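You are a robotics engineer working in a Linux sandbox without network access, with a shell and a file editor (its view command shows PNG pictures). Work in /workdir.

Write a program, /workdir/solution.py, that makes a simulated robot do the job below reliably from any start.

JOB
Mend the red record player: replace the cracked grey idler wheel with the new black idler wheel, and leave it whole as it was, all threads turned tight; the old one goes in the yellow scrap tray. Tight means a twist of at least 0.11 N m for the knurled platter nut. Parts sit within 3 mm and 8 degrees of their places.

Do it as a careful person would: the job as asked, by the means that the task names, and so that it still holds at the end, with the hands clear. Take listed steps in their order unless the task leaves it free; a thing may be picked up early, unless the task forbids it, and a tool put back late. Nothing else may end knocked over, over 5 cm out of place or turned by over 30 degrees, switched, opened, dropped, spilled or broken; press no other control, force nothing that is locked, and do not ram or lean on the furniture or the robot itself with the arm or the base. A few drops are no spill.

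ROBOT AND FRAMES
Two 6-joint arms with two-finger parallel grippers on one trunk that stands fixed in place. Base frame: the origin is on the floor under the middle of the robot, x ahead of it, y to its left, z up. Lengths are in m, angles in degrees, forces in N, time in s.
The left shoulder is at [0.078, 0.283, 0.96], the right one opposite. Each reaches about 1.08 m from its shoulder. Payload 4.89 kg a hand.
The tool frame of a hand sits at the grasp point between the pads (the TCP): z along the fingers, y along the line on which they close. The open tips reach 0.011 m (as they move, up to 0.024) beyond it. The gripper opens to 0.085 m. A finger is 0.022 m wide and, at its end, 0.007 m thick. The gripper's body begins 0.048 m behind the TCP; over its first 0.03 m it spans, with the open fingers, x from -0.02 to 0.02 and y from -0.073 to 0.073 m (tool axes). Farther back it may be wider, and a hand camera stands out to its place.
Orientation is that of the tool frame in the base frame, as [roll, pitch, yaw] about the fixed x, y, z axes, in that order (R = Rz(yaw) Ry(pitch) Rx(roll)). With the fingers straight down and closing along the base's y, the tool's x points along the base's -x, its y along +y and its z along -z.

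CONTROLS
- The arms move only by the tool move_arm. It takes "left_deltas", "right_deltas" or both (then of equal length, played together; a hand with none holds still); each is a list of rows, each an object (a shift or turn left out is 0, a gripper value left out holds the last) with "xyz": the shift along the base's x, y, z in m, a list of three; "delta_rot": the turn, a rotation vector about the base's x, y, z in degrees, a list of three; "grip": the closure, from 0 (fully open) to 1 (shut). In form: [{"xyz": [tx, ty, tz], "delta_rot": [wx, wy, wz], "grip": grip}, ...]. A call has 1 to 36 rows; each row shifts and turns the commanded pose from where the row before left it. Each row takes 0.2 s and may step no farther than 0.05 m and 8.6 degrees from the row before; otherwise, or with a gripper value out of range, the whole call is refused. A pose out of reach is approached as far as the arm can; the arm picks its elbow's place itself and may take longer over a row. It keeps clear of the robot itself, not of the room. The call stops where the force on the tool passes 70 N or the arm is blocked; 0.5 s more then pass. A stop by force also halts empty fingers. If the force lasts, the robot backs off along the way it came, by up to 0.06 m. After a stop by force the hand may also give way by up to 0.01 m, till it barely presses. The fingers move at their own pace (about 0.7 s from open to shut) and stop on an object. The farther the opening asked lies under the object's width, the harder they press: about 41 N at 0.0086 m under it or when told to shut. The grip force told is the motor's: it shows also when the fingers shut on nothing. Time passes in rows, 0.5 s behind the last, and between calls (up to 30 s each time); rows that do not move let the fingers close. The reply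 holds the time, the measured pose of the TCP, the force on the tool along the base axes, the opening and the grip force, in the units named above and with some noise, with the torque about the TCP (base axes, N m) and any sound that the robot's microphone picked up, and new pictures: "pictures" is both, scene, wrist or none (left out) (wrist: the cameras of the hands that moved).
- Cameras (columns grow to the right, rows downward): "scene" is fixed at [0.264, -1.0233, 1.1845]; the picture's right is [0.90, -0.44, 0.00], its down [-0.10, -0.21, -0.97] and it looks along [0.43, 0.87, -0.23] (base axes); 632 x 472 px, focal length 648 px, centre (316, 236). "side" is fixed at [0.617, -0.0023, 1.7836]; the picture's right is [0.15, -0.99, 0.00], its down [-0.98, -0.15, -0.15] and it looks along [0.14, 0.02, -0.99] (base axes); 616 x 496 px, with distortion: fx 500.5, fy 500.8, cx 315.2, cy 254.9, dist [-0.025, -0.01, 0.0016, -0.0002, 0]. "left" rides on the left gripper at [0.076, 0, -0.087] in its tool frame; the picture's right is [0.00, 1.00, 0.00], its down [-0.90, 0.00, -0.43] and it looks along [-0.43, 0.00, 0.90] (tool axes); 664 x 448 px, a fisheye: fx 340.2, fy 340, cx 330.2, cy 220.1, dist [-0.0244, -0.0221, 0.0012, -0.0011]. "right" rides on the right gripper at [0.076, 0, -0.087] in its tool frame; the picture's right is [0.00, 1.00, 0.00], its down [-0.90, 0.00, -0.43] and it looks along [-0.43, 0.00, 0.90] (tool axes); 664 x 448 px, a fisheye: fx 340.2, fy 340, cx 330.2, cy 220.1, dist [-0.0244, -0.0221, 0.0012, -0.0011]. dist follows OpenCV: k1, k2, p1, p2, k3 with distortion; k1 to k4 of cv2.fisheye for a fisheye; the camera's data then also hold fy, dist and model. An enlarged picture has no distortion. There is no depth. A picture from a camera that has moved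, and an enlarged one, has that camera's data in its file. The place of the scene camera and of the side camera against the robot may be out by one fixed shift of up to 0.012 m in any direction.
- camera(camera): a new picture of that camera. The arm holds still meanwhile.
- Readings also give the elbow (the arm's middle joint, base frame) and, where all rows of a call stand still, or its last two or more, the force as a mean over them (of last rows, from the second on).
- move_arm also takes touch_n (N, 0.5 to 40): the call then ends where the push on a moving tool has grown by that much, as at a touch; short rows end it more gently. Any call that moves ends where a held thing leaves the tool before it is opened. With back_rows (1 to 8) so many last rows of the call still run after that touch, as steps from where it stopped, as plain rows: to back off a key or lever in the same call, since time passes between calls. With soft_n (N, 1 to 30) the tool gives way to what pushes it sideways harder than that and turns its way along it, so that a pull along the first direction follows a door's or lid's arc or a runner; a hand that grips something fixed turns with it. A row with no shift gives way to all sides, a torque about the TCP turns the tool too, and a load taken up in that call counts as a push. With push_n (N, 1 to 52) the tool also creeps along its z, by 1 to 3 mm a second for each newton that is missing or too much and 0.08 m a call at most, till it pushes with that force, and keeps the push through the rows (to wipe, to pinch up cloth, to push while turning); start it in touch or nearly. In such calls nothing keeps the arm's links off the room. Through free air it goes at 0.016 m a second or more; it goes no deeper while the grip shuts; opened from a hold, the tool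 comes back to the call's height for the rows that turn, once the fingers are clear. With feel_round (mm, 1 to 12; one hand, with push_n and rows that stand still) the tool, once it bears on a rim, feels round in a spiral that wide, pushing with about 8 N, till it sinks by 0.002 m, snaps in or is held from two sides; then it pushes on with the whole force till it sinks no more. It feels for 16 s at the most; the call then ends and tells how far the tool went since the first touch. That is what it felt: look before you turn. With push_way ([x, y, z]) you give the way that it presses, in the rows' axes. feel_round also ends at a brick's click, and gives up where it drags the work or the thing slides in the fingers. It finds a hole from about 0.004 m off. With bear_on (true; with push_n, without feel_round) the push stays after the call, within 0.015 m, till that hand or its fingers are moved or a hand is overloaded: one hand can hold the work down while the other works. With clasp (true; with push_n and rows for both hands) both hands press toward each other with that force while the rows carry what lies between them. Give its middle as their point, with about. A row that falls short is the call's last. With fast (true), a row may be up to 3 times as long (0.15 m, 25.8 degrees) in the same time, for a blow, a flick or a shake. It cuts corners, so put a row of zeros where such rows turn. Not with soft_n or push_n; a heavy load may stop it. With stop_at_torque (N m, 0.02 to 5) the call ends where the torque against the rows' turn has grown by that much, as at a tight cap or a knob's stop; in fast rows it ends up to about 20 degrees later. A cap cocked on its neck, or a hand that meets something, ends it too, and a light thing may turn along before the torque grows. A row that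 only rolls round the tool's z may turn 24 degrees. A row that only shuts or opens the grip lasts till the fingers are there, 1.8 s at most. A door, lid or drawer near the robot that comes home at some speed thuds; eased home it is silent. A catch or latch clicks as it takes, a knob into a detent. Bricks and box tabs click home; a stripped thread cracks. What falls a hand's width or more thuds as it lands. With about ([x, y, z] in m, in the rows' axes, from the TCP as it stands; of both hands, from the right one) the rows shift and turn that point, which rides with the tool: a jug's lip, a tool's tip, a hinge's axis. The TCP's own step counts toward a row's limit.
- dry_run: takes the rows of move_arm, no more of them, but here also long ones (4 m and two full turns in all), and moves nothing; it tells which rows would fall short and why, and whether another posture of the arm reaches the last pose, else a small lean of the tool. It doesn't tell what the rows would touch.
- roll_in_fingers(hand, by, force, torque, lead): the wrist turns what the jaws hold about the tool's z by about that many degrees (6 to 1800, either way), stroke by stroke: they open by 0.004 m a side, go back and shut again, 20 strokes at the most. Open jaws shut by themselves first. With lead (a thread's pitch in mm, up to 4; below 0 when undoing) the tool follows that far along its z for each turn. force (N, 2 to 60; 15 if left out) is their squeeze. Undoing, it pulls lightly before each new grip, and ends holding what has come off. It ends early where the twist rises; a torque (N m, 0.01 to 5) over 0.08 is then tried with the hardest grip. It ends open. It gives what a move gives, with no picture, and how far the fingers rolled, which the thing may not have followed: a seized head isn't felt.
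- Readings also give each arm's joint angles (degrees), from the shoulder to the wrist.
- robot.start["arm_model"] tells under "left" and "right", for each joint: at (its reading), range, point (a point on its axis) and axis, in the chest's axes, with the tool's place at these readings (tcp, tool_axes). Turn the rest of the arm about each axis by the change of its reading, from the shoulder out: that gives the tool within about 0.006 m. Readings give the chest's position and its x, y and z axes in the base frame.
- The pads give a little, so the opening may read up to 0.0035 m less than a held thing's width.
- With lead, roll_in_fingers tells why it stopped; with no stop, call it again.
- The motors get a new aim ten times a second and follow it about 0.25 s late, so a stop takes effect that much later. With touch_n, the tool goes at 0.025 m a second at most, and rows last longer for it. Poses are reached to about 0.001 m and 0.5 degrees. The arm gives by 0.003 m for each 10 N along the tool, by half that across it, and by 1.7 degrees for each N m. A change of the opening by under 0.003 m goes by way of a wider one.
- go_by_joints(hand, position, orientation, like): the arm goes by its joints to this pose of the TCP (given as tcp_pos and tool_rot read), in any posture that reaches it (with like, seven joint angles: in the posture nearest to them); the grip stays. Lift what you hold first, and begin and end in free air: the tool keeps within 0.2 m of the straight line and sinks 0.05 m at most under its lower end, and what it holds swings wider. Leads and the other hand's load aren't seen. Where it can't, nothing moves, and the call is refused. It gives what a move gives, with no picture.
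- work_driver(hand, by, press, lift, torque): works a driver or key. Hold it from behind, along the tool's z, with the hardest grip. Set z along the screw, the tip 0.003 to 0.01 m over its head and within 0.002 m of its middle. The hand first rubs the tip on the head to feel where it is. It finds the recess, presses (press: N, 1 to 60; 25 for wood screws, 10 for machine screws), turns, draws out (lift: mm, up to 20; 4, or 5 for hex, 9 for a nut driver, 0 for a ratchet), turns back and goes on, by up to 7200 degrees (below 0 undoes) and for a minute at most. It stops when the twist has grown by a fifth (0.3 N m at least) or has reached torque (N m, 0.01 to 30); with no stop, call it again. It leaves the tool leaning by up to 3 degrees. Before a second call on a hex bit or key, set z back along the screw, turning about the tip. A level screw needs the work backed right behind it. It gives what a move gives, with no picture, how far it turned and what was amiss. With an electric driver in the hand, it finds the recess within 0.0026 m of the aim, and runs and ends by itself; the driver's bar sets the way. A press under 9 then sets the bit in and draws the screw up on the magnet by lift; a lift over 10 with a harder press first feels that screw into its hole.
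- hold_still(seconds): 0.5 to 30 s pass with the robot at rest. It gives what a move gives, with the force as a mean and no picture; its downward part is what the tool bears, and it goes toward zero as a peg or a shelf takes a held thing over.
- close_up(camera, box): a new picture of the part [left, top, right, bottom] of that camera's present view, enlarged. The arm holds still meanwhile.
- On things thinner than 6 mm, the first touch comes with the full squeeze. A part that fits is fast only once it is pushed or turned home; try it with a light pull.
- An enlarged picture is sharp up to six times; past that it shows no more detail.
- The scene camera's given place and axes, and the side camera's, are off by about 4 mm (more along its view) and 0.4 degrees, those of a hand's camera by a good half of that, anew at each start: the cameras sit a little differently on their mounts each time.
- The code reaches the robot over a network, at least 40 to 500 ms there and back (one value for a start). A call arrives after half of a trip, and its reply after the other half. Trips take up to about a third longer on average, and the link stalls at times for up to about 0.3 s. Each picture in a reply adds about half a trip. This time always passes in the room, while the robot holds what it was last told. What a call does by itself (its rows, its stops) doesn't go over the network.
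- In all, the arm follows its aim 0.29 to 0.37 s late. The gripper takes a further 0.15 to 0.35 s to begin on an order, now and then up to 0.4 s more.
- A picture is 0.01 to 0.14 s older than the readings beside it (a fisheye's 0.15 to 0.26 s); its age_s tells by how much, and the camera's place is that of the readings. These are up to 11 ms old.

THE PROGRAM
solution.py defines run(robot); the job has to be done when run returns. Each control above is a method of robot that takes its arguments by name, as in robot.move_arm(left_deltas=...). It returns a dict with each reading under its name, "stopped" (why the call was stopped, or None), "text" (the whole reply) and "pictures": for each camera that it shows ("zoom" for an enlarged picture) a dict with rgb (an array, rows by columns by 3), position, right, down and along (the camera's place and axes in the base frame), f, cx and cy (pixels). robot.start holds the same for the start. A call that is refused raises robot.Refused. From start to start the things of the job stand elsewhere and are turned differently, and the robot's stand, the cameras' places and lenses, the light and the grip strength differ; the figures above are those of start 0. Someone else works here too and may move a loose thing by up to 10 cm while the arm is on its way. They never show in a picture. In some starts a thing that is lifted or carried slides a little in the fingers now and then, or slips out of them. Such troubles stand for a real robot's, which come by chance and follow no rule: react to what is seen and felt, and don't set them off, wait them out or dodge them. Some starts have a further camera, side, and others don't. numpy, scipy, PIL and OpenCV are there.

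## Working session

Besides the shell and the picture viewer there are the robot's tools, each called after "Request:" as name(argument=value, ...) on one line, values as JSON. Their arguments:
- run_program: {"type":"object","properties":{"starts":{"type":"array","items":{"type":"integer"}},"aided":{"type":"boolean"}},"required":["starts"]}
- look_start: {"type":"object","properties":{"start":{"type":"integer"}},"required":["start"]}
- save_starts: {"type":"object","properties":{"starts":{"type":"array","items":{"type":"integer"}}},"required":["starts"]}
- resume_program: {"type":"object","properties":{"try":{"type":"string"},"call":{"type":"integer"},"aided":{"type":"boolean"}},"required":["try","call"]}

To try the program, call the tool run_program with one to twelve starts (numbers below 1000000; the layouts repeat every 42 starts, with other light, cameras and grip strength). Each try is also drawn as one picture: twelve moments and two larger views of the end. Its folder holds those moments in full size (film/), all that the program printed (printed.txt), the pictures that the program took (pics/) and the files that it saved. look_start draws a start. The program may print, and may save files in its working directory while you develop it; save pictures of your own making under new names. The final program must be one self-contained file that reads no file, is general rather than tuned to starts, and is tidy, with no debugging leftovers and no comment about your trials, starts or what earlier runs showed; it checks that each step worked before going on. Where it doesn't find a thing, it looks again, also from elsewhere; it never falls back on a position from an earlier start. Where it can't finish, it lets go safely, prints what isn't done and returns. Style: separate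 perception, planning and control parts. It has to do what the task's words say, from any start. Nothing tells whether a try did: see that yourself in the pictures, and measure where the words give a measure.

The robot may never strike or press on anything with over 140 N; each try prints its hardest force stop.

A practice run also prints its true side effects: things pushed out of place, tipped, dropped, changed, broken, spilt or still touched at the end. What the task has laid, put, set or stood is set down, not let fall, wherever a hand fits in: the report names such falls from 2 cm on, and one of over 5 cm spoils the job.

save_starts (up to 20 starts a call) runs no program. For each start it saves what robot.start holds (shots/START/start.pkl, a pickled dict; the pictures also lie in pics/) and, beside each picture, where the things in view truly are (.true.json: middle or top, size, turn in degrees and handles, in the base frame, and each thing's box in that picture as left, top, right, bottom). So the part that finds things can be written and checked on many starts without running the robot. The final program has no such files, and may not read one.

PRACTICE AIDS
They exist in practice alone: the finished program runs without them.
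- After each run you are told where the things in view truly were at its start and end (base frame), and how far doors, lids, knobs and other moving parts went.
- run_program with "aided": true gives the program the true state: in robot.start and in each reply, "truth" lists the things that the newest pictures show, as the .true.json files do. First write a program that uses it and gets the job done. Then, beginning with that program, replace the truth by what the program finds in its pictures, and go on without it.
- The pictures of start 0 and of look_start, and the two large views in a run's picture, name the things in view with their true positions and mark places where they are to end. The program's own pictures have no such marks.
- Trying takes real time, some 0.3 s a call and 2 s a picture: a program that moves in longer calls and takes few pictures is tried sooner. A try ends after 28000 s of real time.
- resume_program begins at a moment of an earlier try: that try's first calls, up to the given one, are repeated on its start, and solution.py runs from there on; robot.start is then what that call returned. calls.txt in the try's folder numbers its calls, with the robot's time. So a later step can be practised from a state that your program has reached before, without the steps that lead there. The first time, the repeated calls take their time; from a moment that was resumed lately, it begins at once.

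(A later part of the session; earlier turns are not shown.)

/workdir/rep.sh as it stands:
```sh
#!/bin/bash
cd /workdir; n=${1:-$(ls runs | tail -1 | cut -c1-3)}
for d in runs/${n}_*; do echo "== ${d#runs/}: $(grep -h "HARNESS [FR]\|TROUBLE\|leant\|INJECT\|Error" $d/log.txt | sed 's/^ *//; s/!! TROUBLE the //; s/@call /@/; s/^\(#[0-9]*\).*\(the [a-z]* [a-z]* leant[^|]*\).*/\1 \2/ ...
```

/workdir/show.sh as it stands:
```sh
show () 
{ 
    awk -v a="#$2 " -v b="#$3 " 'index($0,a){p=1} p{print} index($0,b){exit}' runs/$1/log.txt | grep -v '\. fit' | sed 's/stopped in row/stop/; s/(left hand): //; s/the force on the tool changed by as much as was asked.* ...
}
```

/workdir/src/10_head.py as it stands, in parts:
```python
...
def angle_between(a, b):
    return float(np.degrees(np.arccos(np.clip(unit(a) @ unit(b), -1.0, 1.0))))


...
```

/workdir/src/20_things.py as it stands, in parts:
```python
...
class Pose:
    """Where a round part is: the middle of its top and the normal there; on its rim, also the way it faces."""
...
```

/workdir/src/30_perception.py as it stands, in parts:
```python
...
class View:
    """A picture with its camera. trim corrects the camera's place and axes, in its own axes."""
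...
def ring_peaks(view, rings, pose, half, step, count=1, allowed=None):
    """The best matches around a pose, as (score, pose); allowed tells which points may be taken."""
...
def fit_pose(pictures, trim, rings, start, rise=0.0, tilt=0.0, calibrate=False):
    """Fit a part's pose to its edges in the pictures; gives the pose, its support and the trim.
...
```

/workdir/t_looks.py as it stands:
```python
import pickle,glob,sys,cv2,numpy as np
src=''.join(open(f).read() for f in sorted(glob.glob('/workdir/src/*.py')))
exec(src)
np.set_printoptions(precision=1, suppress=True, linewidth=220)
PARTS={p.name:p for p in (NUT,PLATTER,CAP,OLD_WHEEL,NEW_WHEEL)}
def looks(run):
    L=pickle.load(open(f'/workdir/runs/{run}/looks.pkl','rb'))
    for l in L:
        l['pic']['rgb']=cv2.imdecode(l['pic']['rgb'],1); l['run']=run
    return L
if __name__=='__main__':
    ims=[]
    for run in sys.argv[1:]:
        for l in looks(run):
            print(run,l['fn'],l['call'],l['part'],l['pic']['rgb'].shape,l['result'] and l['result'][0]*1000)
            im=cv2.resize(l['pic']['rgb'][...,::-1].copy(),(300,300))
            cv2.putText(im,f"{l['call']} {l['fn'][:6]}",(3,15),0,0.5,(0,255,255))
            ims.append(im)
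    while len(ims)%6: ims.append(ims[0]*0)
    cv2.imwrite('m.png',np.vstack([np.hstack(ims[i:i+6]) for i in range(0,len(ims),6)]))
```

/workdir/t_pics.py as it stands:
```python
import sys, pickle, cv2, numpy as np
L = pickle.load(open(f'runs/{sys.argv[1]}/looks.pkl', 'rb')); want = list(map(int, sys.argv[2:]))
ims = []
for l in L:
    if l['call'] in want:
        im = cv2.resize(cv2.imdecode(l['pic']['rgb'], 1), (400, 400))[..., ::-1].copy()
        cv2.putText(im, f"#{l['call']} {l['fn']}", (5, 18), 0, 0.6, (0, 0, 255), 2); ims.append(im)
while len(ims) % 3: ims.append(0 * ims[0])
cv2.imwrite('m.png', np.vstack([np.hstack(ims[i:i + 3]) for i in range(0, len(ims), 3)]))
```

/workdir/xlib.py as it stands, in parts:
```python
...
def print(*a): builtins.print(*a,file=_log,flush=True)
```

```bash
cd /workdir; ./rep.sh 045 | cut -c1-900; . ./show.sh; n=$(grep -m1 "TROUBLE" runs/045_start2059/log.txt | sed 's/.*call //'); show 045_start2059 $((n-6)) $((n+25)) 200
```

```text
== 045_start2040: 
== 045_start2041: black idler wheel is not where it was @121;idler cap is not seen on its seat @157;
== 045_start2042: platter nut slipped out of the fingers @77;
== 045_start2043: black idler wheel is not where it was @118;
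== 045_start2044: 
== 045_start2045: 
== 045_start2046: platter slipped out of the fingers @147;
== 045_start2047: platter nut slipped out of the fingers @78;
== 045_start2058: platter slipped out of the fingers @87;idler cap is not seen on its seat @153;idler cap is no longer held squarely @164;idler cap is not seen on its seat @185;
== 045_start2059: idler cap is not where it was @129;idler cap slipped out of the fingers @217;idler cap lies where no hand can take it @289;idler cap is not in sight @359;idler cap lies where no hand can take it @428;idler cap is not where it was @435;idler cap is not in sight @507;idler cap lies where no hand can take it @577;idler cap is not in sight @648;idler cap lies where no hand can take it @719;idler cap is not in sight @790;idler cap lies where no hand can take it @860;
== 045_start2060: black idler wheel is not where it was @26;
== 045_start2061: black idler wheel is not where it was @118;
  #123 t291 l 2  F[800.8 274.1 825.4] y-31 t0 f [0.6, 1.1, -0.4] tz 0.0 gap 43.7  
  #124 t295 l 18 {'touch_n': 4.0} F[801.2 274.4 805.6] y-31 t0 f [-0.1, -0.7, 2.2] tz -0.05 gap 43.7 stop 16 F  
 > confirm_seated black idler wheel
  #125 t296 l 1  F[801.2 274.4 805.6] y-31 t0 f [0.5, -0.4, -0.2] tz -0.03 gap 58.2  
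  #126 t298 l 4  F[801.3 274.4 840.7] y-31 t0 f [-0.3, -0.7, 0.0] tz 0.03 gap 58.2  
  > look_closely left black idler wheel P[801.4 272.8 790.9] t0.0
   #127 close_up {'camera': 'left', 'box': [250, 166, 406, 322]}
      T black idler wheel [0.803, 0.274, 0.787] [0.782, 0.791]
   = follow_part P[801.4 273.2 790.8] t0.2
  = look_closely P[801.4 273.2 790.9] t0.0
  > note_post black idler wheel P[801.4 273.2 790.9] t0.0
> put_on idler cap
 > take idler cap
  > bring_within_reach idler cap
  > pick left idler cap .
   > approach left idler cap .
    #128 t303 l 17  F[773.7  83.5 792.2] y-32 t0 f [0.7, -1.2, -1.2] tz 0.02 gap 30.3  
    > look_closely left idler cap P[773.9  83.2 739.9] t0.0 f58
     #129 close_up {'camera': 'left', 'box': [284, 193, 378, 288]}
        T white idler cap [0.776, 0.089, 0.738] [0.727, 0.749]
     = follow_part None
    !! TROUBLE the idler cap is not where it was @call 129
> recover
 > free_hands
  #130 t305 l 2  F[773.6  83.8 811.5] y-32 t0 f [-0.4, -0.2, 0.8] tz 0.01 gap 30.3  
 > follow_player
  > look_at left [858.7 286.5 729.9] 0.3
   #131 t308 l 13  F[875.1 283.9 937.5] y-9 t0 f [-0.3, -0.1, -0.2] tz 0.02 gap 85.1  
   #132 camera {'camera': 'left'}
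  = look_at .
  = find_player_again L[858.7 285.8 834.9] y-121.6
  > note_player L[858.7 285.8 834.9] y-121.6
> put_on idler cap
 > take idler cap
  > bring_within_reach idler cap
   > search idler cap
    > look_at left [773.9  83.2 729.9] 0.3
     #133 t315 l 10  F[790.1  76.3 937. ] y-25 t0 f [0.4, 0.0, -0.8] tz 0.02 gap 85.1  
     #134 camera {'camera': 'left'}
    = look_at .
    > identify left . idler cap [0.7444, 0.7909] []
     = spot_candidates [P[772.7  88.1 744.4] t0.0, P[771.7 196.1 744.4] t0.0, P[757.6 203.4 790.9] t0.0]
     #135 close_up {'camera': 'left', 'box': [304, 106, 364, 166]}
        T white idler cap [0.776, 0.089, 0.738] [0.727, 0.749]
     = recognise_part None
     #136 close_up {'camera': 'left', 'box': [420, 57, 480, 117]}
     = recognise_part None
     #137 close_up {'camera': 'left', 'box': [442, 39, 503, 101]}
     = recognise_part None
    #138 close_up {'camera': 'left', 'box': [296, 105, 362, 171]}
       T white idler cap [0.776, 0.089, 0.738] [0.727, 0.749]
    > look_at right [720.    0.  729.9] 0.3
     #139 t326 l 13  F[578.6 479.8 980.9] y-0 t0 f [0.4, 0.8, 0.8] tz 0.03 gap 85.1  
     #140 t330 r 16  F[734.6   8.7 937. ] y32 t0 f [0.8, 0.0, -0.2] tz 0.01 gap 84.8  
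     #141 camera {'camera': 'right'}
    = look_at .
    > identify right . idler cap [0.7444, 0.7909] [[., P[773.9  83.2 737.9] t0.0], [., P[772.7  88.1 744.4] t0.0], [., P[771.7 196.1 744.4] t0.0]]
     = spot_candidates [P[774.3  90.  744.4] t0.0, P[882.3 -85.  744.4] t0.0, P[900.3  78.  744.4] t0.0]
     #142 close_up {'camera': 'right', 'box': [350, 207, 410, 267]}
        T white idler cap [0.776, 0.089, 0.738] [0.727, 0.749]
     = recognise_part None
     #143 close_up {'camera': 'right', 'box': [143, 204, 203, 264]}
     = recognise_part None
     #144 close_up {'camera': 'right', 'box': [272, 287, 332, 347]}
     = recognise_part None
    #145 close_up {'camera': 'right', 'box': [343, 201, 403, 261]}
       T white idler cap [0.776, 0.089, 0.738] [0.727, 0.749]
    > look_at left [720.  200.  729.9] 0.3
     #146 t341 r 14  F[ 580.  -460.2  979.7] y0 t0 f [0.5, -0.1, -0.1] tz -0.02 gap 84.8  
     #147 t344 l 12  F[737.4 194.4 938. ] y-18 t0 f [0.7, -0.3, 0.8] tz 0.04 gap 85.1  
     #148 camera {'camera': 'left'}
    = look_at .
    > identify left . idler cap [0.7444, 0.7909] [[., P[773.9  83.2 737.9] t0.0], [., P[773.9  83.2 737.9] t0.0], [., P[772.7  88.1 744.4] t0.0]]
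     = spot_candidates [P[703.5 203.1 744.4] t0.0, P[902.5  31.1 744.4] t0.0, P[895.5  -6.9 744.4] t0.0]
     #149 close_up {'camera': 'left', 'box': [298, 89, 358, 149]}
     = recognise_part None
     #150 close_up {'camera': 'left', 'box': [214, 305, 274, 365]}
     = recognise_part None
     #151 close_up {'camera': 'left', 'box': [185, 306, 245, 366]}
     = recognise_part None
    #152 close_up {'camera': 'left', 'box': [204, 199, 264, 259]}
       T white idler cap [0.776, 0.089, 0.738] [0.727, 0.749]
    > look_at right [950.    0.  729.9] 0.3
     #153 t355 l 10  F[579.7 480.3 980.4] y-0 t0 f [0.1, -0.9, 0.1] tz 0.0 gap 85.1  
     #154 t359 r 17  F[917.3 -16.5 933.1] y25 t15 f [-0.2, -0.6, 0.3] tz -0.03 gap 84.8  
```

View /workdir/runs/045_start2059/film.png

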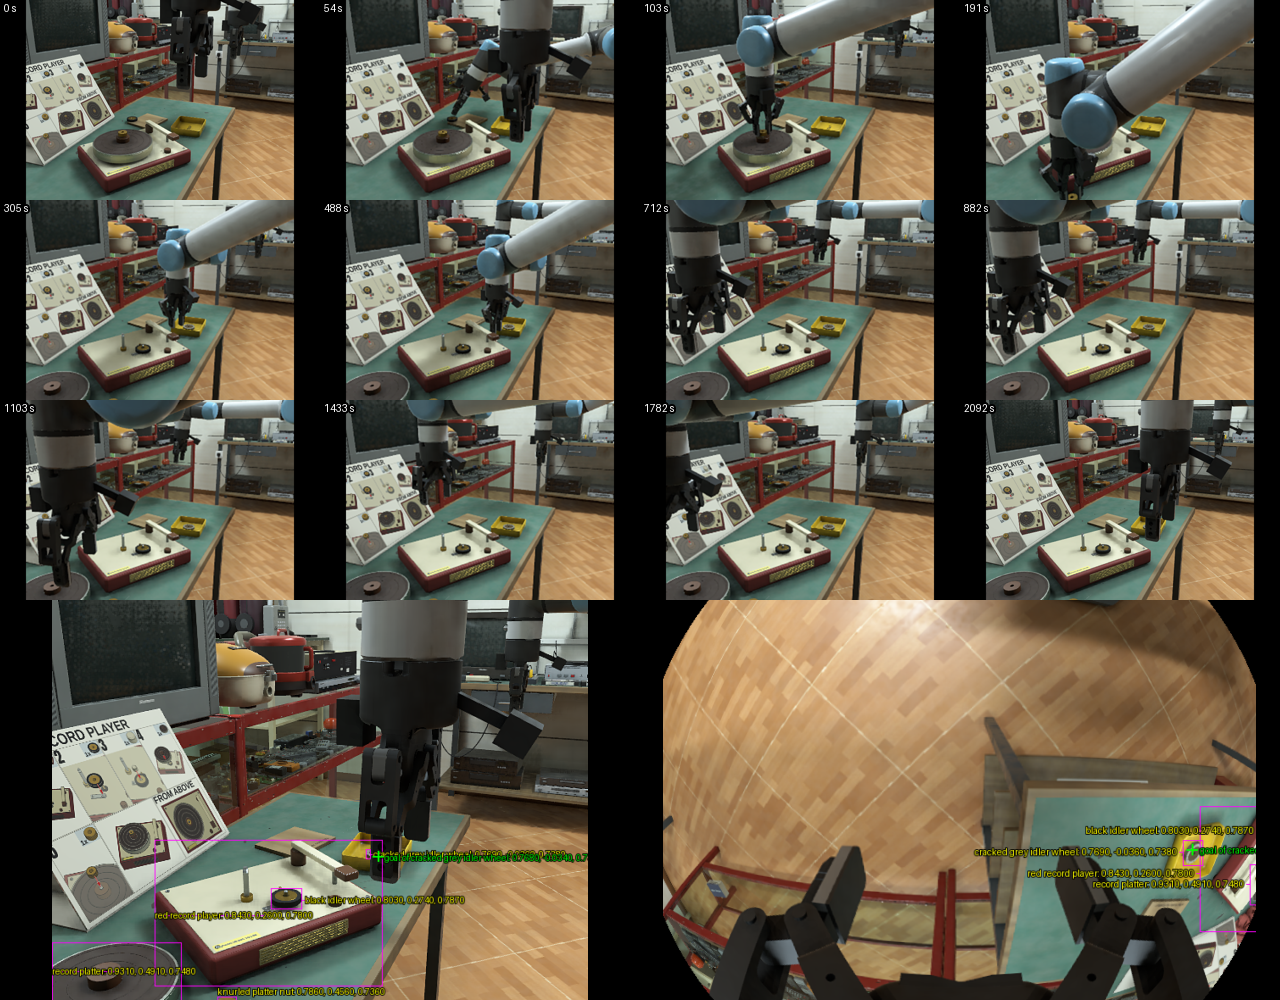

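```bash
cd /workdir && . ./show.sh; show 045_start2059 90 116 200; echo ...; show 045_start2059 200 220 200 | grep -v "identify\|spot_cand"
```

```text
   #90 t222 l 2  F[929.8 491.2 814.2] y-32 t0 f [-0.2, -0.2, 0.4] tz 0.01 gap 52.3  
> take_off idler cap
 > take idler cap
  > bring_within_reach idler cap
  > pick left idler cap .
   > approach left idler cap .
    #91 t225 l 13  F[800.5 273.5 853.9] y-32 t0 f [-0.3, 0.2, 0.8] tz 0.02 gap 29.5  
    > look_closely left idler cap P[800.8 273.1 801.9] t0.0
     #92 close_up {'camera': 'left', 'box': [284, 193, 378, 288]}
        T white idler cap [0.803, 0.273, 0.797] [0.792, 0.802]
        T cracked grey idler wheel [0.803, 0.273, 0.787] [0.782, 0.791]
     = follow_part P[801.4 272.8 801.8] t0.5
    = look_closely P[801.4 272.8 801.9] t0.0
    #93 t228 l 4  F[801.1 273.  830.5] y-32 t0 f [-0.9, -0.6, 0.0] tz 0.01 gap 29.5  
    #94 t230 l 5 {'touch_n': 4.0} F[801.2 272.7 818.1] y-32 t0 f [0.8, 0.4, 0.8] tz -0.02 gap 29.5  
   = approach P[801.4 272.8 801.9] t0.0
   #95 t231 l 2  F[801.7 273.8 818.3] y-32 t0 f [2.1, 2.2, -0.3] tz 0.0 gap 16.2  
   > note_post idler cap P[801.4 272.8 801.9] t0.0
   #96 t233 l 4 {'touch_n': 25.0} F[801.4 273.1 833.3] y-32 t0 f [0.2, 0.4, -0.1] tz -0.01 gap 16.2  heard: pop
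  = pick P[801.4 272.8 801.9] t0.0
 > park left
  > set_down left F[773.8  84.1 756.3] y-32 t0
   #97 t237 l 17  F[773.9  83.4 767.8] y-32 t0 f [0.2, -0.6, 1.1] tz 0.0 gap 12.1  
   #98 t241 l 12 {'touch_n': 3.0} F[773.7  83.4 753.6] y-32 t0 f [-0.2, 0.3, 0.3] tz -0.01 gap 12.1 stop 12 F  
   #99 t242 l 1  F[773.6  83.4 753.9] y-32 t0 f [-0.8, 0.0, 1.3] tz 0.0 gap 26.6  
   #100 t244 l 2  F[773.6  83.5 788.7] y-32 t0 f [-0.5, 0.3, 0.0] tz -0.02 gap 26.6  
> scrap_old_wheel
 > take grey idler wheel
  > bring_within_reach grey idler wheel
  > pick left grey idler wheel .
   > approach left grey idler wheel .
    #101 t248 l 16  F[801.5 273.5 839.3] y-32 t0 f [-0.4, -0.2, 0.0] tz 0.01 gap 58.6  
    > look_closely left grey idler wheel P[800.8 273.1 790.9] t0.0
     #102 close_up {'camera': 'left', 'box': [250, 164, 408, 323]}
        T cracked grey idler wheel [0.803, 0.273, 0.787] [0.782, 0.791]
     = follow_part P[801.  273.  791.5] t0.4
    = look_closely P[801.3 272.8 790.9] t0.0
    #103 t250 l 4  F[801.6 273.6 817.1] y-32 t0 f [0.2, 0.1, 0.3] tz -0.02 gap 58.6  
    #104 t252 l 5 {'touch_n': 4.0} F[801.2 273.2 805.2] y-32 t0 f [-0.7, 0.6, -0.7] tz 0.0 gap 58.6  
   = approach P[801.3 272.8 790.9] t0.0
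   #105 t254 l 2  F[801.4 273.5 805.4] y-32 t0 f [-0.5, 0.6, -0.1] tz 0.02 gap 43.7  
   > note_post grey idler wheel P[801.3 272.8 790.9] t0.0
   #106 t257 l 7 {'touch_n': 25.0} F[801.2 273.3 830.4] y-32 t0 f [-0.2, -1.2, 0.1] tz 0.05 gap 43.7  
  = pick P[801.3 272.8 790.9] t0.0
 > look_at left [772.7 -28.4 744. ] 0.21
  #107 t261 l 17  F[802.1 -46.8 863.7] y-32 t0 f [-0.4, -0.2, -0.9] tz 0.04 gap 43.7  
  #108 camera {'camera': 'left'}
 = look_at .
 = find_tray L[768.1 -35.8 743.9] y-86.2
 > set_down left F[767.8 -35.6 757.4] y-33 t0
  #109 t264 l 8  F[768.1 -35.6 770.3] y-33 t0 f [-0.5, 0.2, 0.8] tz 0.01 gap 43.7  
  #110 t267 l 12 {'touch_n': 3.0} F[768.2 -35.6 757.7] y-33 t0 f [0.1, -0.1, 0.7] tz 0.01 gap 43.7 stop 11 F  
  #111 t268 l 1  F[768.2 -35.6 757.7] y-33 t0 f [0.9, 0.6, 0.3] tz -0.04 gap 58.0  
  #112 t270 l 2  F[767.9 -35.4 792.6] y-33 t0 f [-0.5, 0.6, 0.2] tz -0.03 gap 58.0  
 > look_at left [768.1 -35.8 743.9] 0.24
  #113 t272 l 8  F[792.3 -51.4 892. ] y-33 t0 f [-0.4, 0.0, 0.2] tz -0.03 gap 84.8  
  #114 camera {'camera': 'left'}
 = look_at .
 = find_tray L[768.6 -35.2 743.9] y-85.9
 > look_closely left grey idler wheel P[768.4 -35.8 742.9] t0.0 f57
  #115 close_up {'camera': 'left', 'box': [280, 87, 382, 188]}
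     T cracked grey idler wheel [0.769, -0.036, 0.738] [0.734, 0.743]
  = follow_part P[767.8 -36.  743.3] t0.9
 = look_closely P[767.9 -36.  742.9] t0.0
> put_on black idler wheel
 > take black idler wheel
  > bring_within_reach black idler wheel
  > pick left black idler wheel .
   > approach left black idler wheel .
    #116 t276 l 8  F[ 762.8 -144.3  787. ] y-32 t0 f [-0.8, -1.7, -0.2] tz 0.01 gap 57.9  
...
     #200 t456 l 10  F[931.6 595.  937.7] y11 t10 f [-0.3, 0.1, 0.3] tz -0.03 gap 85.1  
     #201 camera {'camera': 'left'}
    = look_at .
     #202 close_up {'camera': 'left', 'box': [157, 67, 217, 127]}
        T record platter [0.931, 0.491, 0.748] [0.73, 0.767]
     = recognise_part None
     #203 close_up {'camera': 'left', 'box': [167, 81, 227, 141]}
        T record platter [0.931, 0.491, 0.748] [0.73, 0.767]
     = recognise_part None
     #204 close_up {'camera': 'left', 'box': [293, 5, 353, 65]}
     = recognise_part None
    > note_if_on_rim idler cap [[., P[773.9  83.2 737.9] t0.0], [., P[773.9  83.2 737.9] t0.0], [., P[773.9  83.2 737.9] t0.0]]
    = note_if_on_rim True
   > lay_flat idler cap
    > take idler cap (rim)
     > bring_within_reach idler cap (rim)
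     > pick left idler cap (rim) .
      > approach left idler cap (rim) .
       #205 t488 l 22  F[773.6  89.4 793.6] y-14 t0 f [-0.1, -0.6, 0.2] tz 0.01 gap 24.2  
       > look_closely left idler cap (rim) P[774.2  89.3 745.9] t0.0 f76
        #206 close_up {'camera': 'left', 'box': [285, 191, 377, 284]}
           T white idler cap [0.776, 0.089, 0.738] [0.727, 0.749]
       = look_closely P[774.5  88.7 745.9] t0.0 f76
       #207 t491 l 4  F[774.6  89.1 774.9] y-14 t0 f [0.3, -0.6, -1.0] tz 0.0 gap 24.2  
       #208 t493 l 7 {'touch_n': 4.0} F[774.8  89.2 758.5] y-14 t0 f [0.5, -1.5, -0.3] tz 0.03 gap 24.2  
      = approach P[774.5  88.7 745.9] t0.0 f76
      #209 t495 l 2  F[774.8  89.2 758.5] y-14 t0 f [-0.2, -0.3, -1.4] tz 0.0 gap 9.9  
     = pick P[774.5  88.7 745.9] t0.0 f76
    > turning_spot idler cap
    = turning_spot [P[798.  540.  739.9] t0.0 f134, [F[807.  530.7 756.6] y134 t35, F[782.8 555.6 753.3] y134 t55, F[794.5 543.6 761.5] y134 t10]]
    > set_down left F[798.1 540.1 758.5] y44 t0
     #210 t504 l 29  F[798.1 539.5 770.5] y44 t0 f [-0.2, 0.4, 0.1] tz -0.02 gap 9.9  
     #211 t506 l 12 {'touch_n': 3.0} F[798.3 539.7 758.3] y44 t0 f [0.6, -1.7, -0.1] tz -0.03 gap 9.9 stop 11 F  
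     #212 t508 l 1  F[798.3 539.8 758.3] y44 t0 f [0.5, -0.5, -0.2] tz -0.01 gap 24.5  
     #213 t509 l 2  F[797.8 540.6 792.9] y44 t0 f [-0.1, -1.1, 0.4] tz -0.02 gap 24.5  
    #214 t514 l 20  F[808.1 530.2 777. ] y134 t35 f [0.0, 0.7, 0.6] tz 0.01 gap 30.5  
    > quarter_turn idler cap P[798.  540.  739.9] t0.0 f134 F[807.4 530.4 756.6] y134 t35 F[784.9 553.4 753.3] y134 t55
     #215 t517 l 9 {'touch_n': 6.0} F[808.1 529.9 757.7] y134 t35 f [0.2, -0.4, -0.7] tz -0.01 gap 30.5  
     #216 t519 l 2  F[808.3 530.  758.4] y134 t35 f [0.2, 0.1, 3.1] tz 0.02 gap 14.4  
     #217 t523 l 24  F[787.7 551.1 790. ] y134 t47 f [0.1, 0.3, -0.6] tz 0.01 gap 0.0 stop 19 the held thing left the tool
     !! TROUBLE the idler cap slipped out of the fingers @call 217
> recover
 > free_hands
  #218 t525 l 1  F[788.3 551.  790.2] y134 t46 f [-0.7, 0.1, 0.3] tz -0.01 gap 14.0  
  #219 t526 l 2  F[788.3 550.9 809.6] y134 t46 f [-0.1, -0.1, -0.7] tz -0.01 gap 14.0  
 > follow_player
  > look_at left [858.7 286.5 729.9] 0.3
   #220 t532 l 27  F[875.5 282.3 937.9] y-10 t0 f [-0.5, -0.6, 0.8] tz -0.01 gap 85.0  
```

```bash
cd /workdir && . ./show.sh; show 045_start2041 144 175 200; echo; echo =====; show 045_start2058 108 116 200; echo ...; show 045_start2058 140 200 200
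```

```text
    #144 t309 l 16  F[809.6  71.8 792.3] y27 t0 f [1.1, -0.5, -0.1] tz 0.01 gap 30.2  
    > look_closely left idler cap P[810.   71.5 739.7] t0.0 f117
     #145 close_up {'camera': 'left', 'box': [282, 189, 377, 284]}
        T white idler cap [0.809, 0.071, 0.735] [0.73, 0.74]
     = follow_part P[809.9  70.7 740.3] t0.4
    = look_closely P[810.2  70.8 739.7] t0.0
    #146 t311 l 4  F[810.5  70.3 768.3] y27 t0 f [0.3, 0.5, 0.3] tz -0.01 gap 30.2  
    #147 t313 l 5 {'touch_n': 4.0} F[810.2  72.  755.7] y27 t0 f [0.2, -0.3, -0.1] tz -0.01 gap 30.2  
   = approach P[810.2  70.8 739.7] t0.0
   #148 t314 l 2  F[810.2  72.  755.7] y27 t0 f [0.1, -0.5, 0.9] tz -0.01 gap 15.8  
  = pick P[810.2  70.8 739.7] t0.0
 > lower_onto_post 27.14 0.0035
  #149 t319 l 19  F[878.  226.1 833.9] y27 t0 f [0.3, 0.8, -0.4] tz 0.0 gap 15.8  
  > check_hold left
   #150 close_up {'camera': 'left', 'box': [277, 228, 384, 335]}
      T black idler wheel [0.876, 0.228, 0.787] [0.782, 0.791]
      T white idler cap [0.877, 0.225, 0.813] [0.808, 0.818]
   = find_held_part P[877.4 225.2 818.6] t0.1
  #151 t321 l 2  F[879.  228.  825.6] y27 t0 f [0.3, 0.6, 0.0] tz 0.01 gap 15.8  
  #152 t322 l 2  F[877.2 227.7 827.1] y27 t0 f [-0.2, -0.2, 0.6] tz -0.03 gap 15.8  
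  #153 t324 l 12 {'touch_n': 4.0} F[877.  228.2 818.5] y27 t0 f [0.1, 0.8, 1.1] tz 0.01 gap 15.8 stop 8 F c 
 > snap_on
  #154 t326 l 12 {'touch_n': 13.0} F[877.3 228.1 817.2] y27 t0 f [-0.4, 0.5, 1.4] tz 0.02 gap 15.8 stop 8 F c heard: snap
 > confirm_seated idler cap
  #155 t328 l 1  F[876.5 227.2 817.3] y27 t0 f [0.3, -0.3, 0.9] tz 0.01 gap 29.9  
  #156 t329 l 4  F[877.2 226.6 852.9] y27 t0 f [0.2, -0.3, -0.2] tz 0.03 gap 29.9  
  > look_closely left idler cap P[877.  227.2 801.7] t0.0
   #157 close_up {'camera': 'left', 'box': [284, 190, 379, 286]}
      T black idler wheel [0.876, 0.228, 0.787] [0.782, 0.791]
      T white idler cap [0.876, 0.227, 0.797] [0.792, 0.802]
   = follow_part P[875.  226.3 803.7] t7.1
  = look_closely P[876.  226.8 801.7] t7.1
  > note_post idler cap P[876.  226.8 801.7] t7.1
  !! TROUBLE the idler cap is not seen on its seat @call 157
> recover
 > free_hands
  #158 t331 l 2  F[875.4 227.4 872.3] y27 t0 f [0.4, 0.1, 0.2] tz -0.01 gap 29.9  
 > follow_player
  > look_at left [895.  283.  729.7] 0.3
   #159 t334 l 10  F[912.  280.1 935.6] y-9 t0 f [0.5, 0.8, 1.3] tz 0.0 gap 85.2  
   #160 camera {'camera': 'left'}
  = look_at .
  = find_player_again L[894.2 282.3 834.7] y-62.9
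  > note_player L[894.2 282.3 834.7] y-62.9
> put_on idler cap
 > take idler cap
  > bring_within_reach idler cap
  > pick left idler cap .
   > approach left idler cap .
    #161 t340 l 10  F[870.9 225.1 853.6] y27 t7 f [0.1, -0.6, 0.1] tz 0.03 gap 29.6  
    > look_closely left idler cap P[876.  226.8 801.7] t7.1
     #162 close_up {'camera': 'left', 'box': [283, 187, 379, 282]}
        T black idler wheel [0.876, 0.228, 0.787] [0.782, 0.791]
        T white idler cap [0.876, 0.227, 0.797] [0.792, 0.802]
     = follow_part P[875.2 226.4 802.6] t9.0
    = look_closely P[875.8 226.6 801.8] t9.0
    #163 t342 l 4  F[872.2 224.8 829.8] y27 t9 f [0.0, -0.3, -0.3] tz 0.0 gap 29.6  
    #164 t343 l 5 {'touch_n': 4.0} F[874.6 225.6 817.7] y27 t9 f [-0.4, -0.6, 0.6] tz 0.0 gap 29.6  
   = approach P[875.8 226.6 801.8] t9.0
   #165 t345 l 2  F[874.1 226.7 817.8] y27 t9 f [-1.7, 2.8, 0.9] tz 0.0 gap 15.9  
   > note_post idler cap P[875.8 226.6 801.8] t9.0
   #166 t346 l 4 {'touch_n': 25.0} F[873.9 225.7 832.9] y27 t9 f [0.1, -0.2, -0.7] tz 0.05 gap 15.9  heard: pop
  = pick P[875.8 226.6 801.8] t9.0
 > lower_onto_post 27.14 0.0035
  #167 t348 l 7  F[878.  227.7 834.7] y27 t0 f [-0.3, -0.1, -0.2] tz 0.01 gap 15.9  
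  > check_hold left
   #168 close_up {'camera': 'left', 'box': [277, 227, 385, 335]}
      T black idler wheel [0.876, 0.228, 0.787] [0.782, 0.791]
      T white idler cap [0.877, 0.227, 0.813] [0.807, 0.82]
   = find_held_part P[878.6 227.  818.8] t9.4
  #169 t351 l 5  F[873.3 226.7 827.7] y27 t9 f [-0.5, 0.1, 0.9] tz -0.03 gap 15.9  
  #170 t352 l 2  F[873.2 226.9 827.7] y27 t9 f [-0.2, -0.2, 0.4] tz -0.04 gap 15.9  
  #171 t353 l 2  F[873.2 226.9 827.7] y27 t9 f [-0.1, 0.4, -0.5] tz 0.0 gap 15.9  
  #172 t354 l 2  F[874.2 226.  827.7] y27 t9 f [-0.4, 0.7, 0.2] tz -0.02 gap 15.9  
  #173 t357 l 12 {'touch_n': 4.0} F[874.2 226.5 818.9] y27 t9 f [-0.4, -0.2, 0.9] tz -0.02 gap 15.9 stop 8 F c 
 > snap_on
  #174 t359 l 12 {'touch_n': 13.0} F[873.8 227.  817.4] y27 t9 f [0.3, 1.2, 0.1] tz -0.01 gap 15.9 stop 9 F c heard: snap
 > confirm_seated idler cap
  #175 t360 l 1  F[873.8 227.  817.4] y27 t9 f [0.0, 0.1, -0.1] tz 0.01 gap 30.1  

=====
   #108 t249 l 2  F[794.2 162.1 818. ] y42 t0 f [-3.7, 3.4, 0.4] tz 0.03 gap 16.2  
   > note_post idler cap P[795.  161.3 801.7] t0.0
   #109 t250 l 4 {'touch_n': 25.0} F[794.9 160.8 833.2] y42 t0 f [-0.4, -0.4, -0.3] tz 0.03 gap 16.2  heard: pop
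  = pick P[795.  161.3 801.7] t0.0
 > park left
  > set_down left F[713.9  84.  756. ] y43 t0
   #110 t254 l 12  F[713.4  83.5 768.3] y42 t0 f [0.1, 0.9, -0.5] tz 0.0 gap 16.2  
   #111 t256 l 12 {'touch_n': 3.0} F[713.7  83.8 756.3] y42 t0 f [-0.3, -0.1, 0.2] tz -0.03 gap 15.6 stop 11 F  
   #112 t258 l 1  F[713.7  83.8 756.3] y42 t0 f [0.0, -0.5, 0.7] tz 0.01 gap 29.8  
   #113 t259 l 2  F[713.8  83.7 791.6] y42 t0 f [0.3, -0.1, -0.1] tz 0.0 gap 29.8  
> scrap_old_wheel
 > take grey idler wheel
  > bring_within_reach grey idler wheel
  > pick left grey idler wheel .
   > approach left grey idler wheel .
    #114 t262 l 10  F[794.1 160.3 840. ] y43 t0 f [1.4, -0.1, 0.0] tz 0.02 gap 58.3  
    > look_closely left grey idler wheel P[794.5 160.5 790.7] t0.0
     #115 close_up {'camera': 'left', 'box': [254, 163, 411, 321]}
        T cracked grey idler wheel [0.795, 0.163, 0.787] [0.782, 0.791]
     = follow_part P[794.7 160.9 791.5] t0.3
    = look_closely P[795.1 161.3 790.7] t0.0
    #116 t264 l 4  F[795.4 161.  817. ] y43 t0 f [0.3, -0.2, -0.4] tz -0.04 gap 58.3  
...
   #140 close_up {'camera': 'left', 'box': [252, 161, 409, 319]}
      T black idler wheel [0.795, 0.163, 0.787] [0.782, 0.791]
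   = follow_part P[795.  161.  790.9] t0.8
  = look_closely P[795.1 161.1 790.7] t0.0
  > note_post black idler wheel P[795.1 161.1 790.7] t0.0
> put_on idler cap
 > take idler cap
  > bring_within_reach idler cap
  > pick left idler cap .
   > approach left idler cap .
    #141 t312 l 10  F[714.1  83.9 790.7] y43 t0 f [-0.4, -0.3, 0.3] tz -0.03 gap 29.7  
    > look_closely left idler cap P[713.8  83.8 739.7] t0.0 f133
     #142 close_up {'camera': 'left', 'box': [286, 192, 381, 287]}
        T white idler cap [0.715, 0.085, 0.735] [0.73, 0.74]
     = follow_part P[714.6  82.9 740.1] t0.6
    = look_closely P[714.8  83.1 739.7] t0.0
    #143 t314 l 4  F[714.6  82.6 768.5] y43 t0 f [0.0, 0.1, 0.4] tz 0.0 gap 29.7  
    #144 t316 l 5 {'touch_n': 4.0} F[714.4  82.6 755.9] y43 t0 f [0.1, 0.2, 0.8] tz 0.0 gap 29.7  
   = approach P[714.8  83.1 739.7] t0.0
   #145 t318 l 2  F[714.4  82.5 756.1] y42 t0 f [-0.6, -0.2, 0.5] tz -0.03 gap 15.7  
  = pick P[714.8  83.1 739.7] t0.0
 > lower_onto_post 42.5 0.0035
  #146 t322 l 15  F[795.  161.2 834.8] y43 t0 f [0.0, -0.1, 0.6] tz 0.03 gap 15.7  
  > check_hold left
   #147 close_up {'camera': 'left', 'box': [281, 233, 387, 339]}
      T black idler wheel [0.795, 0.163, 0.787] [0.782, 0.791]
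      T white idler cap [0.796, 0.162, 0.814] [0.809, 0.819]
   = find_held_part P[796.2 160.6 818. ] t0.2
  #148 t324 l 2  F[794.  162.  828.3] y43 t0 f [0.5, 1.2, -0.3] tz -0.01 gap 15.7  
  #149 t326 l 12 {'touch_n': 4.0} F[794.2 162.4 818.9] y43 t0 f [-0.5, 0.7, 0.8] tz 0.0 gap 15.7 stop 10 F  
 > snap_on
  #150 t328 l 12 {'touch_n': 13.0} F[794.1 162.  817.8] y43 t0 f [-0.6, -0.6, -2.2] tz 0.05 gap 15.7 stop 8 F c heard: snap
 > confirm_seated idler cap
  #151 t330 l 1  F[794.  162.1 817.9] y43 t0 f [-0.6, 0.2, 0.4] tz -0.03 gap 29.4  
  #152 t331 l 4  F[793.8 162.3 852.8] y43 t0 f [0.9, 0.1, 0.1] tz 0.02 gap 29.4  
  > look_closely left idler cap P[795.  161.3 801.7] t0.0
   #153 close_up {'camera': 'left', 'box': [283, 192, 378, 288]}
      T black idler wheel [0.795, 0.163, 0.787] [0.782, 0.791]
      T white idler cap [0.795, 0.163, 0.797] [0.792, 0.802]
   = follow_part P[793.3 159.7 804. ] t9.0
  = look_closely P[794.2 160.5 801.8] t9.0
  > note_post idler cap P[794.2 160.5 801.8] t9.0
  !! TROUBLE the idler cap is not seen on its seat @call 153
> recover
 > free_hands
  #154 t333 l 2  F[793.6 162.2 872.7] y43 t0 f [0.4, -0.1, 0.0] tz -0.02 gap 29.4  
 > follow_player
  > look_at left [797.6 219.8 729.7] 0.3
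   #155 t336 l 13  F[814.8 214.9 937.1] y-15 t0 f [-0.7, 0.0, -0.9] tz -0.02 gap 85.0  
   #156 camera {'camera': 'left'}
  = look_at .
  = find_player_again L[797.5 219.2 834.7] y-47.5
  > note_player L[797.5 219.2 834.7] y-47.5
> put_on idler cap
 > take idler cap
  > bring_within_reach idler cap
  > pick left idler cap .
   > approach left idler cap .
    #157 t343 l 13  F[787.9 154.8 852.3] y42 t9 f [0.8, -0.2, 0.1] tz 0.0 gap 30.3  
    > look_closely left idler cap P[794.2 160.5 801.8] t9.0
     #158 close_up {'camera': 'left', 'box': [286, 193, 381, 288]}
        T black idler wheel [0.795, 0.163, 0.787] [0.782, 0.791]
        T white idler cap [0.795, 0.163, 0.797] [0.792, 0.802]
     = follow_part P[793.9 160.3 802.2] t9.4
    = look_closely P[794.2 160.5 801.8] t9.4
    #159 t345 l 4  F[790.7 157.4 830.5] y42 t9 f [0.2, 0.5, 0.9] tz -0.01 gap 30.3  
    #160 t347 l 5 {'touch_n': 4.0} F[792.9 158.7 817.5] y42 t9 f [0.6, 0.0, 0.0] tz 0.01 gap 30.3  
   = approach P[794.2 160.5 801.8] t9.4
   #161 t348 l 2  F[792.  159.6 817.7] y42 t9 f [-1.6, 3.8, 0.4] tz 0.03 gap 15.7  
   > note_post idler cap P[794.2 160.5 801.8] t9.4
   #162 t350 l 4 {'touch_n': 25.0} F[792.3 158.5 833.4] y42 t9 f [0.9, 0.7, 0.2] tz -0.01 gap 15.7  heard: pop
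  = pick P[794.2 160.5 801.8] t9.4
 > lower_onto_post 42.5 0.0035
  #163 t352 l 7  F[795.2 161.4 834.7] y42 t0 f [0.7, 0.3, 0.8] tz -0.02 gap 15.7  
  > check_hold left
   #164 close_up {'camera': 'left', 'box': [280, 231, 388, 338]}
      T black idler wheel [0.795, 0.163, 0.787] [0.782, 0.791]
      T white idler cap [0.796, 0.162, 0.813] [0.807, 0.82]
   = find_held_part None
   !! TROUBLE the idler cap is no longer held squarely @call 164
> recover
 > free_hands
  #165 t355 l 8 {'touch_n': 12.0} F[795.4 161.2 850.6] y42 t0 f [-0.1, -0.9, -0.3] tz -0.04 gap 15.7  
  > park left
   > set_down left F[762.3  24.3 755.7] y43 t0
    #166 t359 l 13  F[763.   24.1 775.8] y42 t0 f [-0.7, 0.5, 0.7] tz 0.0 gap 15.7  
    #167 t363 l 18 {'touch_n': 3.0} F[763.   24.2 757.7] y42 t0 f [0.5, -0.7, 1.0] tz 0.02 gap 15.7 stop 16 F  
    #168 t364 l 1  F[763.   24.2 757.7] y42 t0 f [-0.2, 0.3, 0.3] tz -0.01 gap 29.0  
    #169 t366 l 2  F[762.5  24.5 792.6] y42 t0 f [-1.1, -0.1, 0.7] tz -0.03 gap 29.0  
  #170 t367 l 2  F[762.9  24.2 812.1] y42 t0 f [-0.3, 0.2, 0.1] tz -0.01 gap 29.0  
 > follow_player
  > look_at left [797.6 219.8 729.7] 0.3
   #171 t370 l 15  F[813.7 215.5 936.9] y-15 t0 f [0.1, -0.3, 0.4] tz 0.03 gap 85.3  
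   #172 camera {'camera': 'left'}
  = look_at .
  = find_player_again L[797.2 219.5 834.7] y-47.5
  > note_player L[797.2 219.5 834.7] y-47.5
> put_on idler cap
 > take idler cap
  > bring_within_reach idler cap
  > pick left idler cap .
   > approach left idler cap .
    #173 t378 l 18  F[762.3  23.6 790.8] y42 t0 f [0.1, -0.3, 0.4] tz -0.01 gap 29.6  
    > look_closely left idler cap P[762.8  23.9 739.7] t0.0 f133
     #174 close_up {'camera': 'left', 'box': [285, 193, 380, 289]}
        T white idler cap [0.763, 0.024, 0.735] [0.73, 0.74]
     = follow_part P[763.2  22.7 740. ] t0.5
    = look_closely P[763.4  22.8 739.7] t0.0
    #175 t380 l 4  F[763.2  23.  767.7] y43 t0 f [-0.8, -0.4, -0.5] tz 0.01 gap 29.6  
    #176 t382 l 5 {'touch_n': 4.0} F[763.   23.  756.5] y43 t0 f [0.5, 0.0, -0.4] tz -0.02 gap 29.6  
   = approach P[763.4  22.8 739.7] t0.0
   #177 t384 l 2  F[763.   23.  756.4] y43 t0 f [0.0, 0.1, 0.3] tz 0.0 gap 15.5  
  = pick P[763.4  22.8 739.7] t0.0
 > lower_onto_post 42.5 0.0035
  #178 t388 l 16  F[795.6 160.8 835.2] y42 t0 f [0.6, -0.3, -0.7] tz -0.01 gap 15.5  
  > check_hold left
   #179 close_up {'camera': 'left', 'box': [281, 231, 387, 338]}
      T black idler wheel [0.795, 0.163, 0.787] [0.782, 0.791]
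      T white idler cap [0.797, 0.162, 0.814] [0.809, 0.819]
   = find_held_part P[796.7 160.4 818.5] t0.3
  #180 t390 l 2  F[794.  161.7 828.3] y42 t0 f [-0.5, -0.4, -0.4] tz 0.02 gap 15.5  
  #181 t392 l 12 {'touch_n': 4.0} F[794.  161.7 819.3] y42 t0 f [-0.2, -0.5, 1.1] tz 0.01 gap 15.5 stop 9 F c 
 > snap_on
  #182 t395 l 12 {'touch_n': 13.0} F[794.1 162.2 817.9] y42 t0 f [-0.1, -0.4, 1.3] tz -0.01 gap 15.5 stop 8 F c heard: snap
 > confirm_seated idler cap
  #183 t396 l 1  F[793.7 161.2 818.1] y42 t0 f [-0.1, -0.1, 0.2] tz -0.01 gap 29.3  
  #184 t397 l 4  F[794.  161.1 853.9] y42 t0 f [0.1, 0.2, -0.4] tz -0.01 gap 29.3  
  > look_closely left idler cap P[795.  161.3 801.7] t0.0
   #185 close_up {'camera': 'left', 'box': [285, 193, 379, 288]}
      T black idler wheel [0.795, 0.163, 0.787] [0.782, 0.791]
      T white idler cap [0.795, 0.163, 0.797] [0.792, 0.802]
   = follow_part P[793.8 160.4 802.8] t6.2
  = look_closely P[794.3 160.8 801.7] t6.2
  > note_post idler cap P[794.3 160.8 801.7] t6.2
  !! TROUBLE the idler cap is not seen on its seat @call 185
> recover
 > free_hands
  #186 t399 l 2  F[794.  161.2 873.7] y42 t0 f [0.2, 0.3, 0.1] tz 0.01 gap 29.3  
 > follow_player
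  > look_at left [797.6 219.8 729.7] 0.3
   #187 t402 l 13  F[814.5 214.9 937.4] y-15 t0 f [-0.9, -1.1, -0.1] tz -0.03 gap 85.4  
   #188 camera {'camera': 'left'}
  = look_at .
  = find_player_again L[798.  219.  834.7] y-47.5
  > note_player L[798.  219.  834.7] y-47.5
> put_on idler cap
 > take idler cap
  > bring_within_reach idler cap
  > pick left idler cap .
   > approach left idler cap .
    #189 t410 l 13  F[789.9 157.4 853.3] y43 t6 f [0.7, -0.3, 0.2] tz 0.0 gap 29.6  
    > look_closely left idler cap P[794.3 160.8 801.7] t6.2
     #190 close_up {'camera': 'left', 'box': [287, 192, 382, 287]}
        T black idler wheel [0.795, 0.163, 0.787] [0.782, 0.791]
        T white idler cap [0.795, 0.163, 0.797] [0.792, 0.802]
     = follow_part P[794.7 161.4 802. ] t0.8
    = look_closely P[794.9 161.5 801.7] t0.0
    #191 t412 l 4  F[794.8 161.8 829.8] y43 t0 f [-0.1, -0.5, 0.4] tz -0.02 gap 29.6  
    #192 t414 l 5 {'touch_n': 4.0} F[794.7 161.7 818.3] y43 t0 f [0.5, 0.9, -0.7] tz -0.01 gap 29.6  
   = approach P[794.9 161.5 801.7] t0.0
   #193 t416 l 2  F[794.3 162.1 818.4] y43 t0 f [-2.8, 1.5, 1.1] tz 0.01 gap 15.6  
   > note_post idler cap P[794.9 161.5 801.7] t0.0
   #194 t417 l 4 {'touch_n': 25.0} F[795.4 162.3 833.7] y43 t0 f [-0.1, 0.6, 0.2] tz -0.03 gap 15.6  heard: pop
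  = pick P[794.9 161.5 801.7] t0.0
 > lower_onto_post 42.5 0.0035
  #195 t419 l 4  F[795.7 160.9 835.5] y43 t0 f [0.9, 0.0, -0.6] tz 0.01 gap 15.6  
  > check_hold left
   #196 close_up {'camera': 'left', 'box': [281, 231, 387, 337]}
      T black idler wheel [0.795, 0.163, 0.787] [0.782, 0.791]
      T white idler cap [0.796, 0.161, 0.814] [0.809, 0.819]
   = find_held_part P[796.7 159.9 818.2] t0.3
  #197 t421 l 2  F[794.5 162.7 829.7] y43 t0 f [-0.5, -0.5, 0.5] tz 0.01 gap 15.6  
  #198 t423 l 12 {'touch_n': 4.0} F[794.7 162.3 819.4] y43 t0 f [-0.2, 0.4, 0.5] tz 0.0 gap 15.6 stop 10 F  
 > snap_on
  #199 t426 l 12 {'touch_n': 13.0} F[794.3 162.6 818.2] y43 t0 f [0.7, 0.4, 1.4] tz -0.01 gap 15.6 stop 8 F c heard: snap
 > confirm_seated idler cap
  #200 t427 l 1  F[794.3 162.6 818.2] y42 t0 f [0.1, -0.7, 0.4] tz 0.0 gap 29.0  
```

```bash
cd /workdir && python t_pics.py 045_start2058 153 164 190 && cat > t_flat.py <<'EOF'
from t_looks import *
rows = []
for p in sorted(sum((glob.glob(f'runs/{n}_*/looks.pkl') for n in sys.argv[1:]), [])):
    run = p.split('/')[1]
    for l in looks(run):
        if l['fn'] == 'follow_part' and l['args'][2] > 0 and l['result']:
            part = PARTS[l['part']]; exp = Pose(*l['expected']); view = View(l['pic'], l['trim'])
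            if angle_between(l['result'][1], exp.axis) < 2.5: continue
            _, start = ring_peaks(view, part.rings, exp, l['args'][0], 0.0003)[0]
            a, sa, _ = fit_pose([l['pic']], l['trim'], part.rings, start, l['args'][1], l['args'][2])
            b, sb, _ = fit_pose([l['pic']], l['trim'], part.rings, start, l['args'][1], 0.0)
            T = [x for x in l['truth'] or [] if np.hypot(*(np.array(x['centre']) - a.top)[:2]) < 0.012 and x['name'].split()[-1] == l['part'].split()[-1]]
            h = T and T[0].get('foot_top_z')
            print(run, l['call'], l['part'], 'exp %.0f was %.1f | free %.1f %.2f | fixed %.2f' % (exp.tilt, Pose(*l['result']).tilt, a.tilt, sa, sb), 'extra height', h and round((h[1] - h[0] - part.height) * 1000), flush=True)
EOF
python t_flat.py 030 033 034 037 038 044 045
```

```text
Traceback (most recent call last):
  File "/workdir/t_flat.py", line 12, in <module>
    T = [x for x in l['truth'] or [] if np.hypot(*(np.array(x['centre']) - a.top)[:2]) < 0.012 and x['name'].split()[-1] == l['part'].split()[-1]]
                                                            ~^^^^^^^^^^
KeyError: 'centre'
```

View /workdir/m.png

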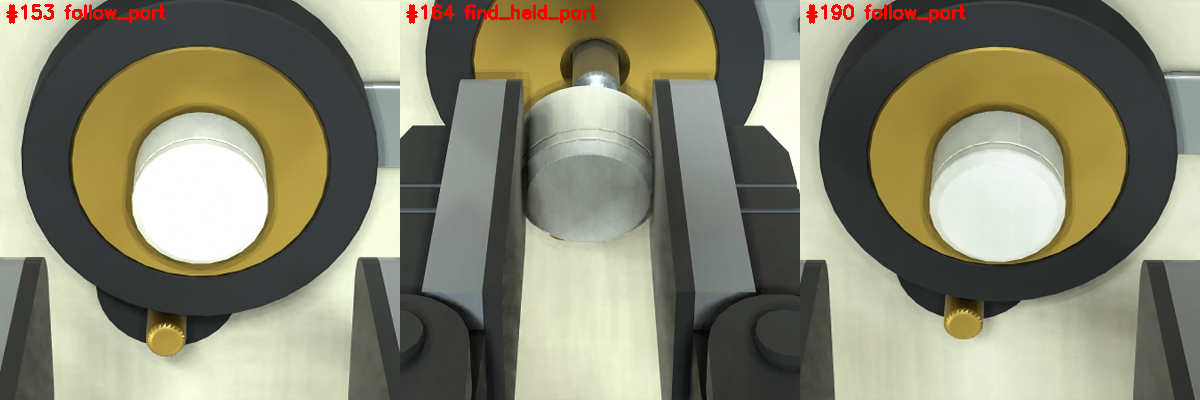

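```bash
cd /workdir && sed -i "s/if np.hypot(\*(np.array(x\['centre'\])/if 'centre' in x and np.hypot(*(np.array(x['centre'])/" t_flat.py && python t_flat.py 030 033 034 037 038 044 045
```

```text
030_start1 223 platter nut exp 6 was 2.3 | free 2.1 0.82 | fixed 0.80 extra height 0
030_start20 133 idler cap exp 7 was 0.8 | free 11.1 0.72 | fixed 0.61 extra height 0
030_start3 142 idler cap exp 7 was 8.8 | free 8.6 0.83 | fixed 0.81 extra height 0
030_start31 100 platter nut exp 8 was 0.4 | free 0.3 0.82 | fixed 0.71 extra height 0
030_start9 119 idler cap exp 13 was 9.7 | free 9.8 0.87 | fixed 0.77 extra height 0
030_start9 211 idler cap exp 12 was 9.7 | free 9.7 0.88 | fixed 0.82 extra height 0
033_start56 138 idler cap exp 18 was 0.4 | free 0.5 1.00 | fixed 0.59 extra height 0
037_start1015 131 idler cap exp 0 was 5.0 | free 7.8 0.80 | fixed 0.81 extra height 0
037_start1016 95 idler cap exp 0 was 9.0 | free 8.9 0.87 | fixed 0.82 extra height 0
037_start1016 137 idler cap exp 0 was 9.6 | free 9.6 0.83 | fixed 0.79 extra height 0
037_start1033 196 idler cap exp 13 was 10.6 | free 10.6 0.85 | fixed 0.76 extra height 0
038_start2018 122 idler cap exp 0 was 9.3 | free 9.2 0.86 | fixed 0.79 extra height 0
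038_start2022 162 black idler wheel exp 0 was 5.7 | free 5.7 0.99 | fixed 0.71 extra height 6
044_start2031 387 platter exp 33 was 33.3 | free 33.2 1.00 | fixed 0.87 extra height []
044_start2039 188 idler cap exp 8 was 9.4 | free 9.4 0.82 | fixed 0.71 extra height 0
045_start2041 157 idler cap exp 0 was 7.1 | free 8.6 0.86 | fixed 0.84 extra height 0
045_start2058 153 idler cap exp 0 was 9.0 | free 9.2 0.86 | fixed 0.79 extra height 0
045_start2058 185 idler cap exp 0 was 6.2 | free 6.1 0.77 | fixed 0.82 extra height 0
045_start2058 190 idler cap exp 6 was 0.8 | free 0.8 0.96 | fixed 0.78 extra height 0
```

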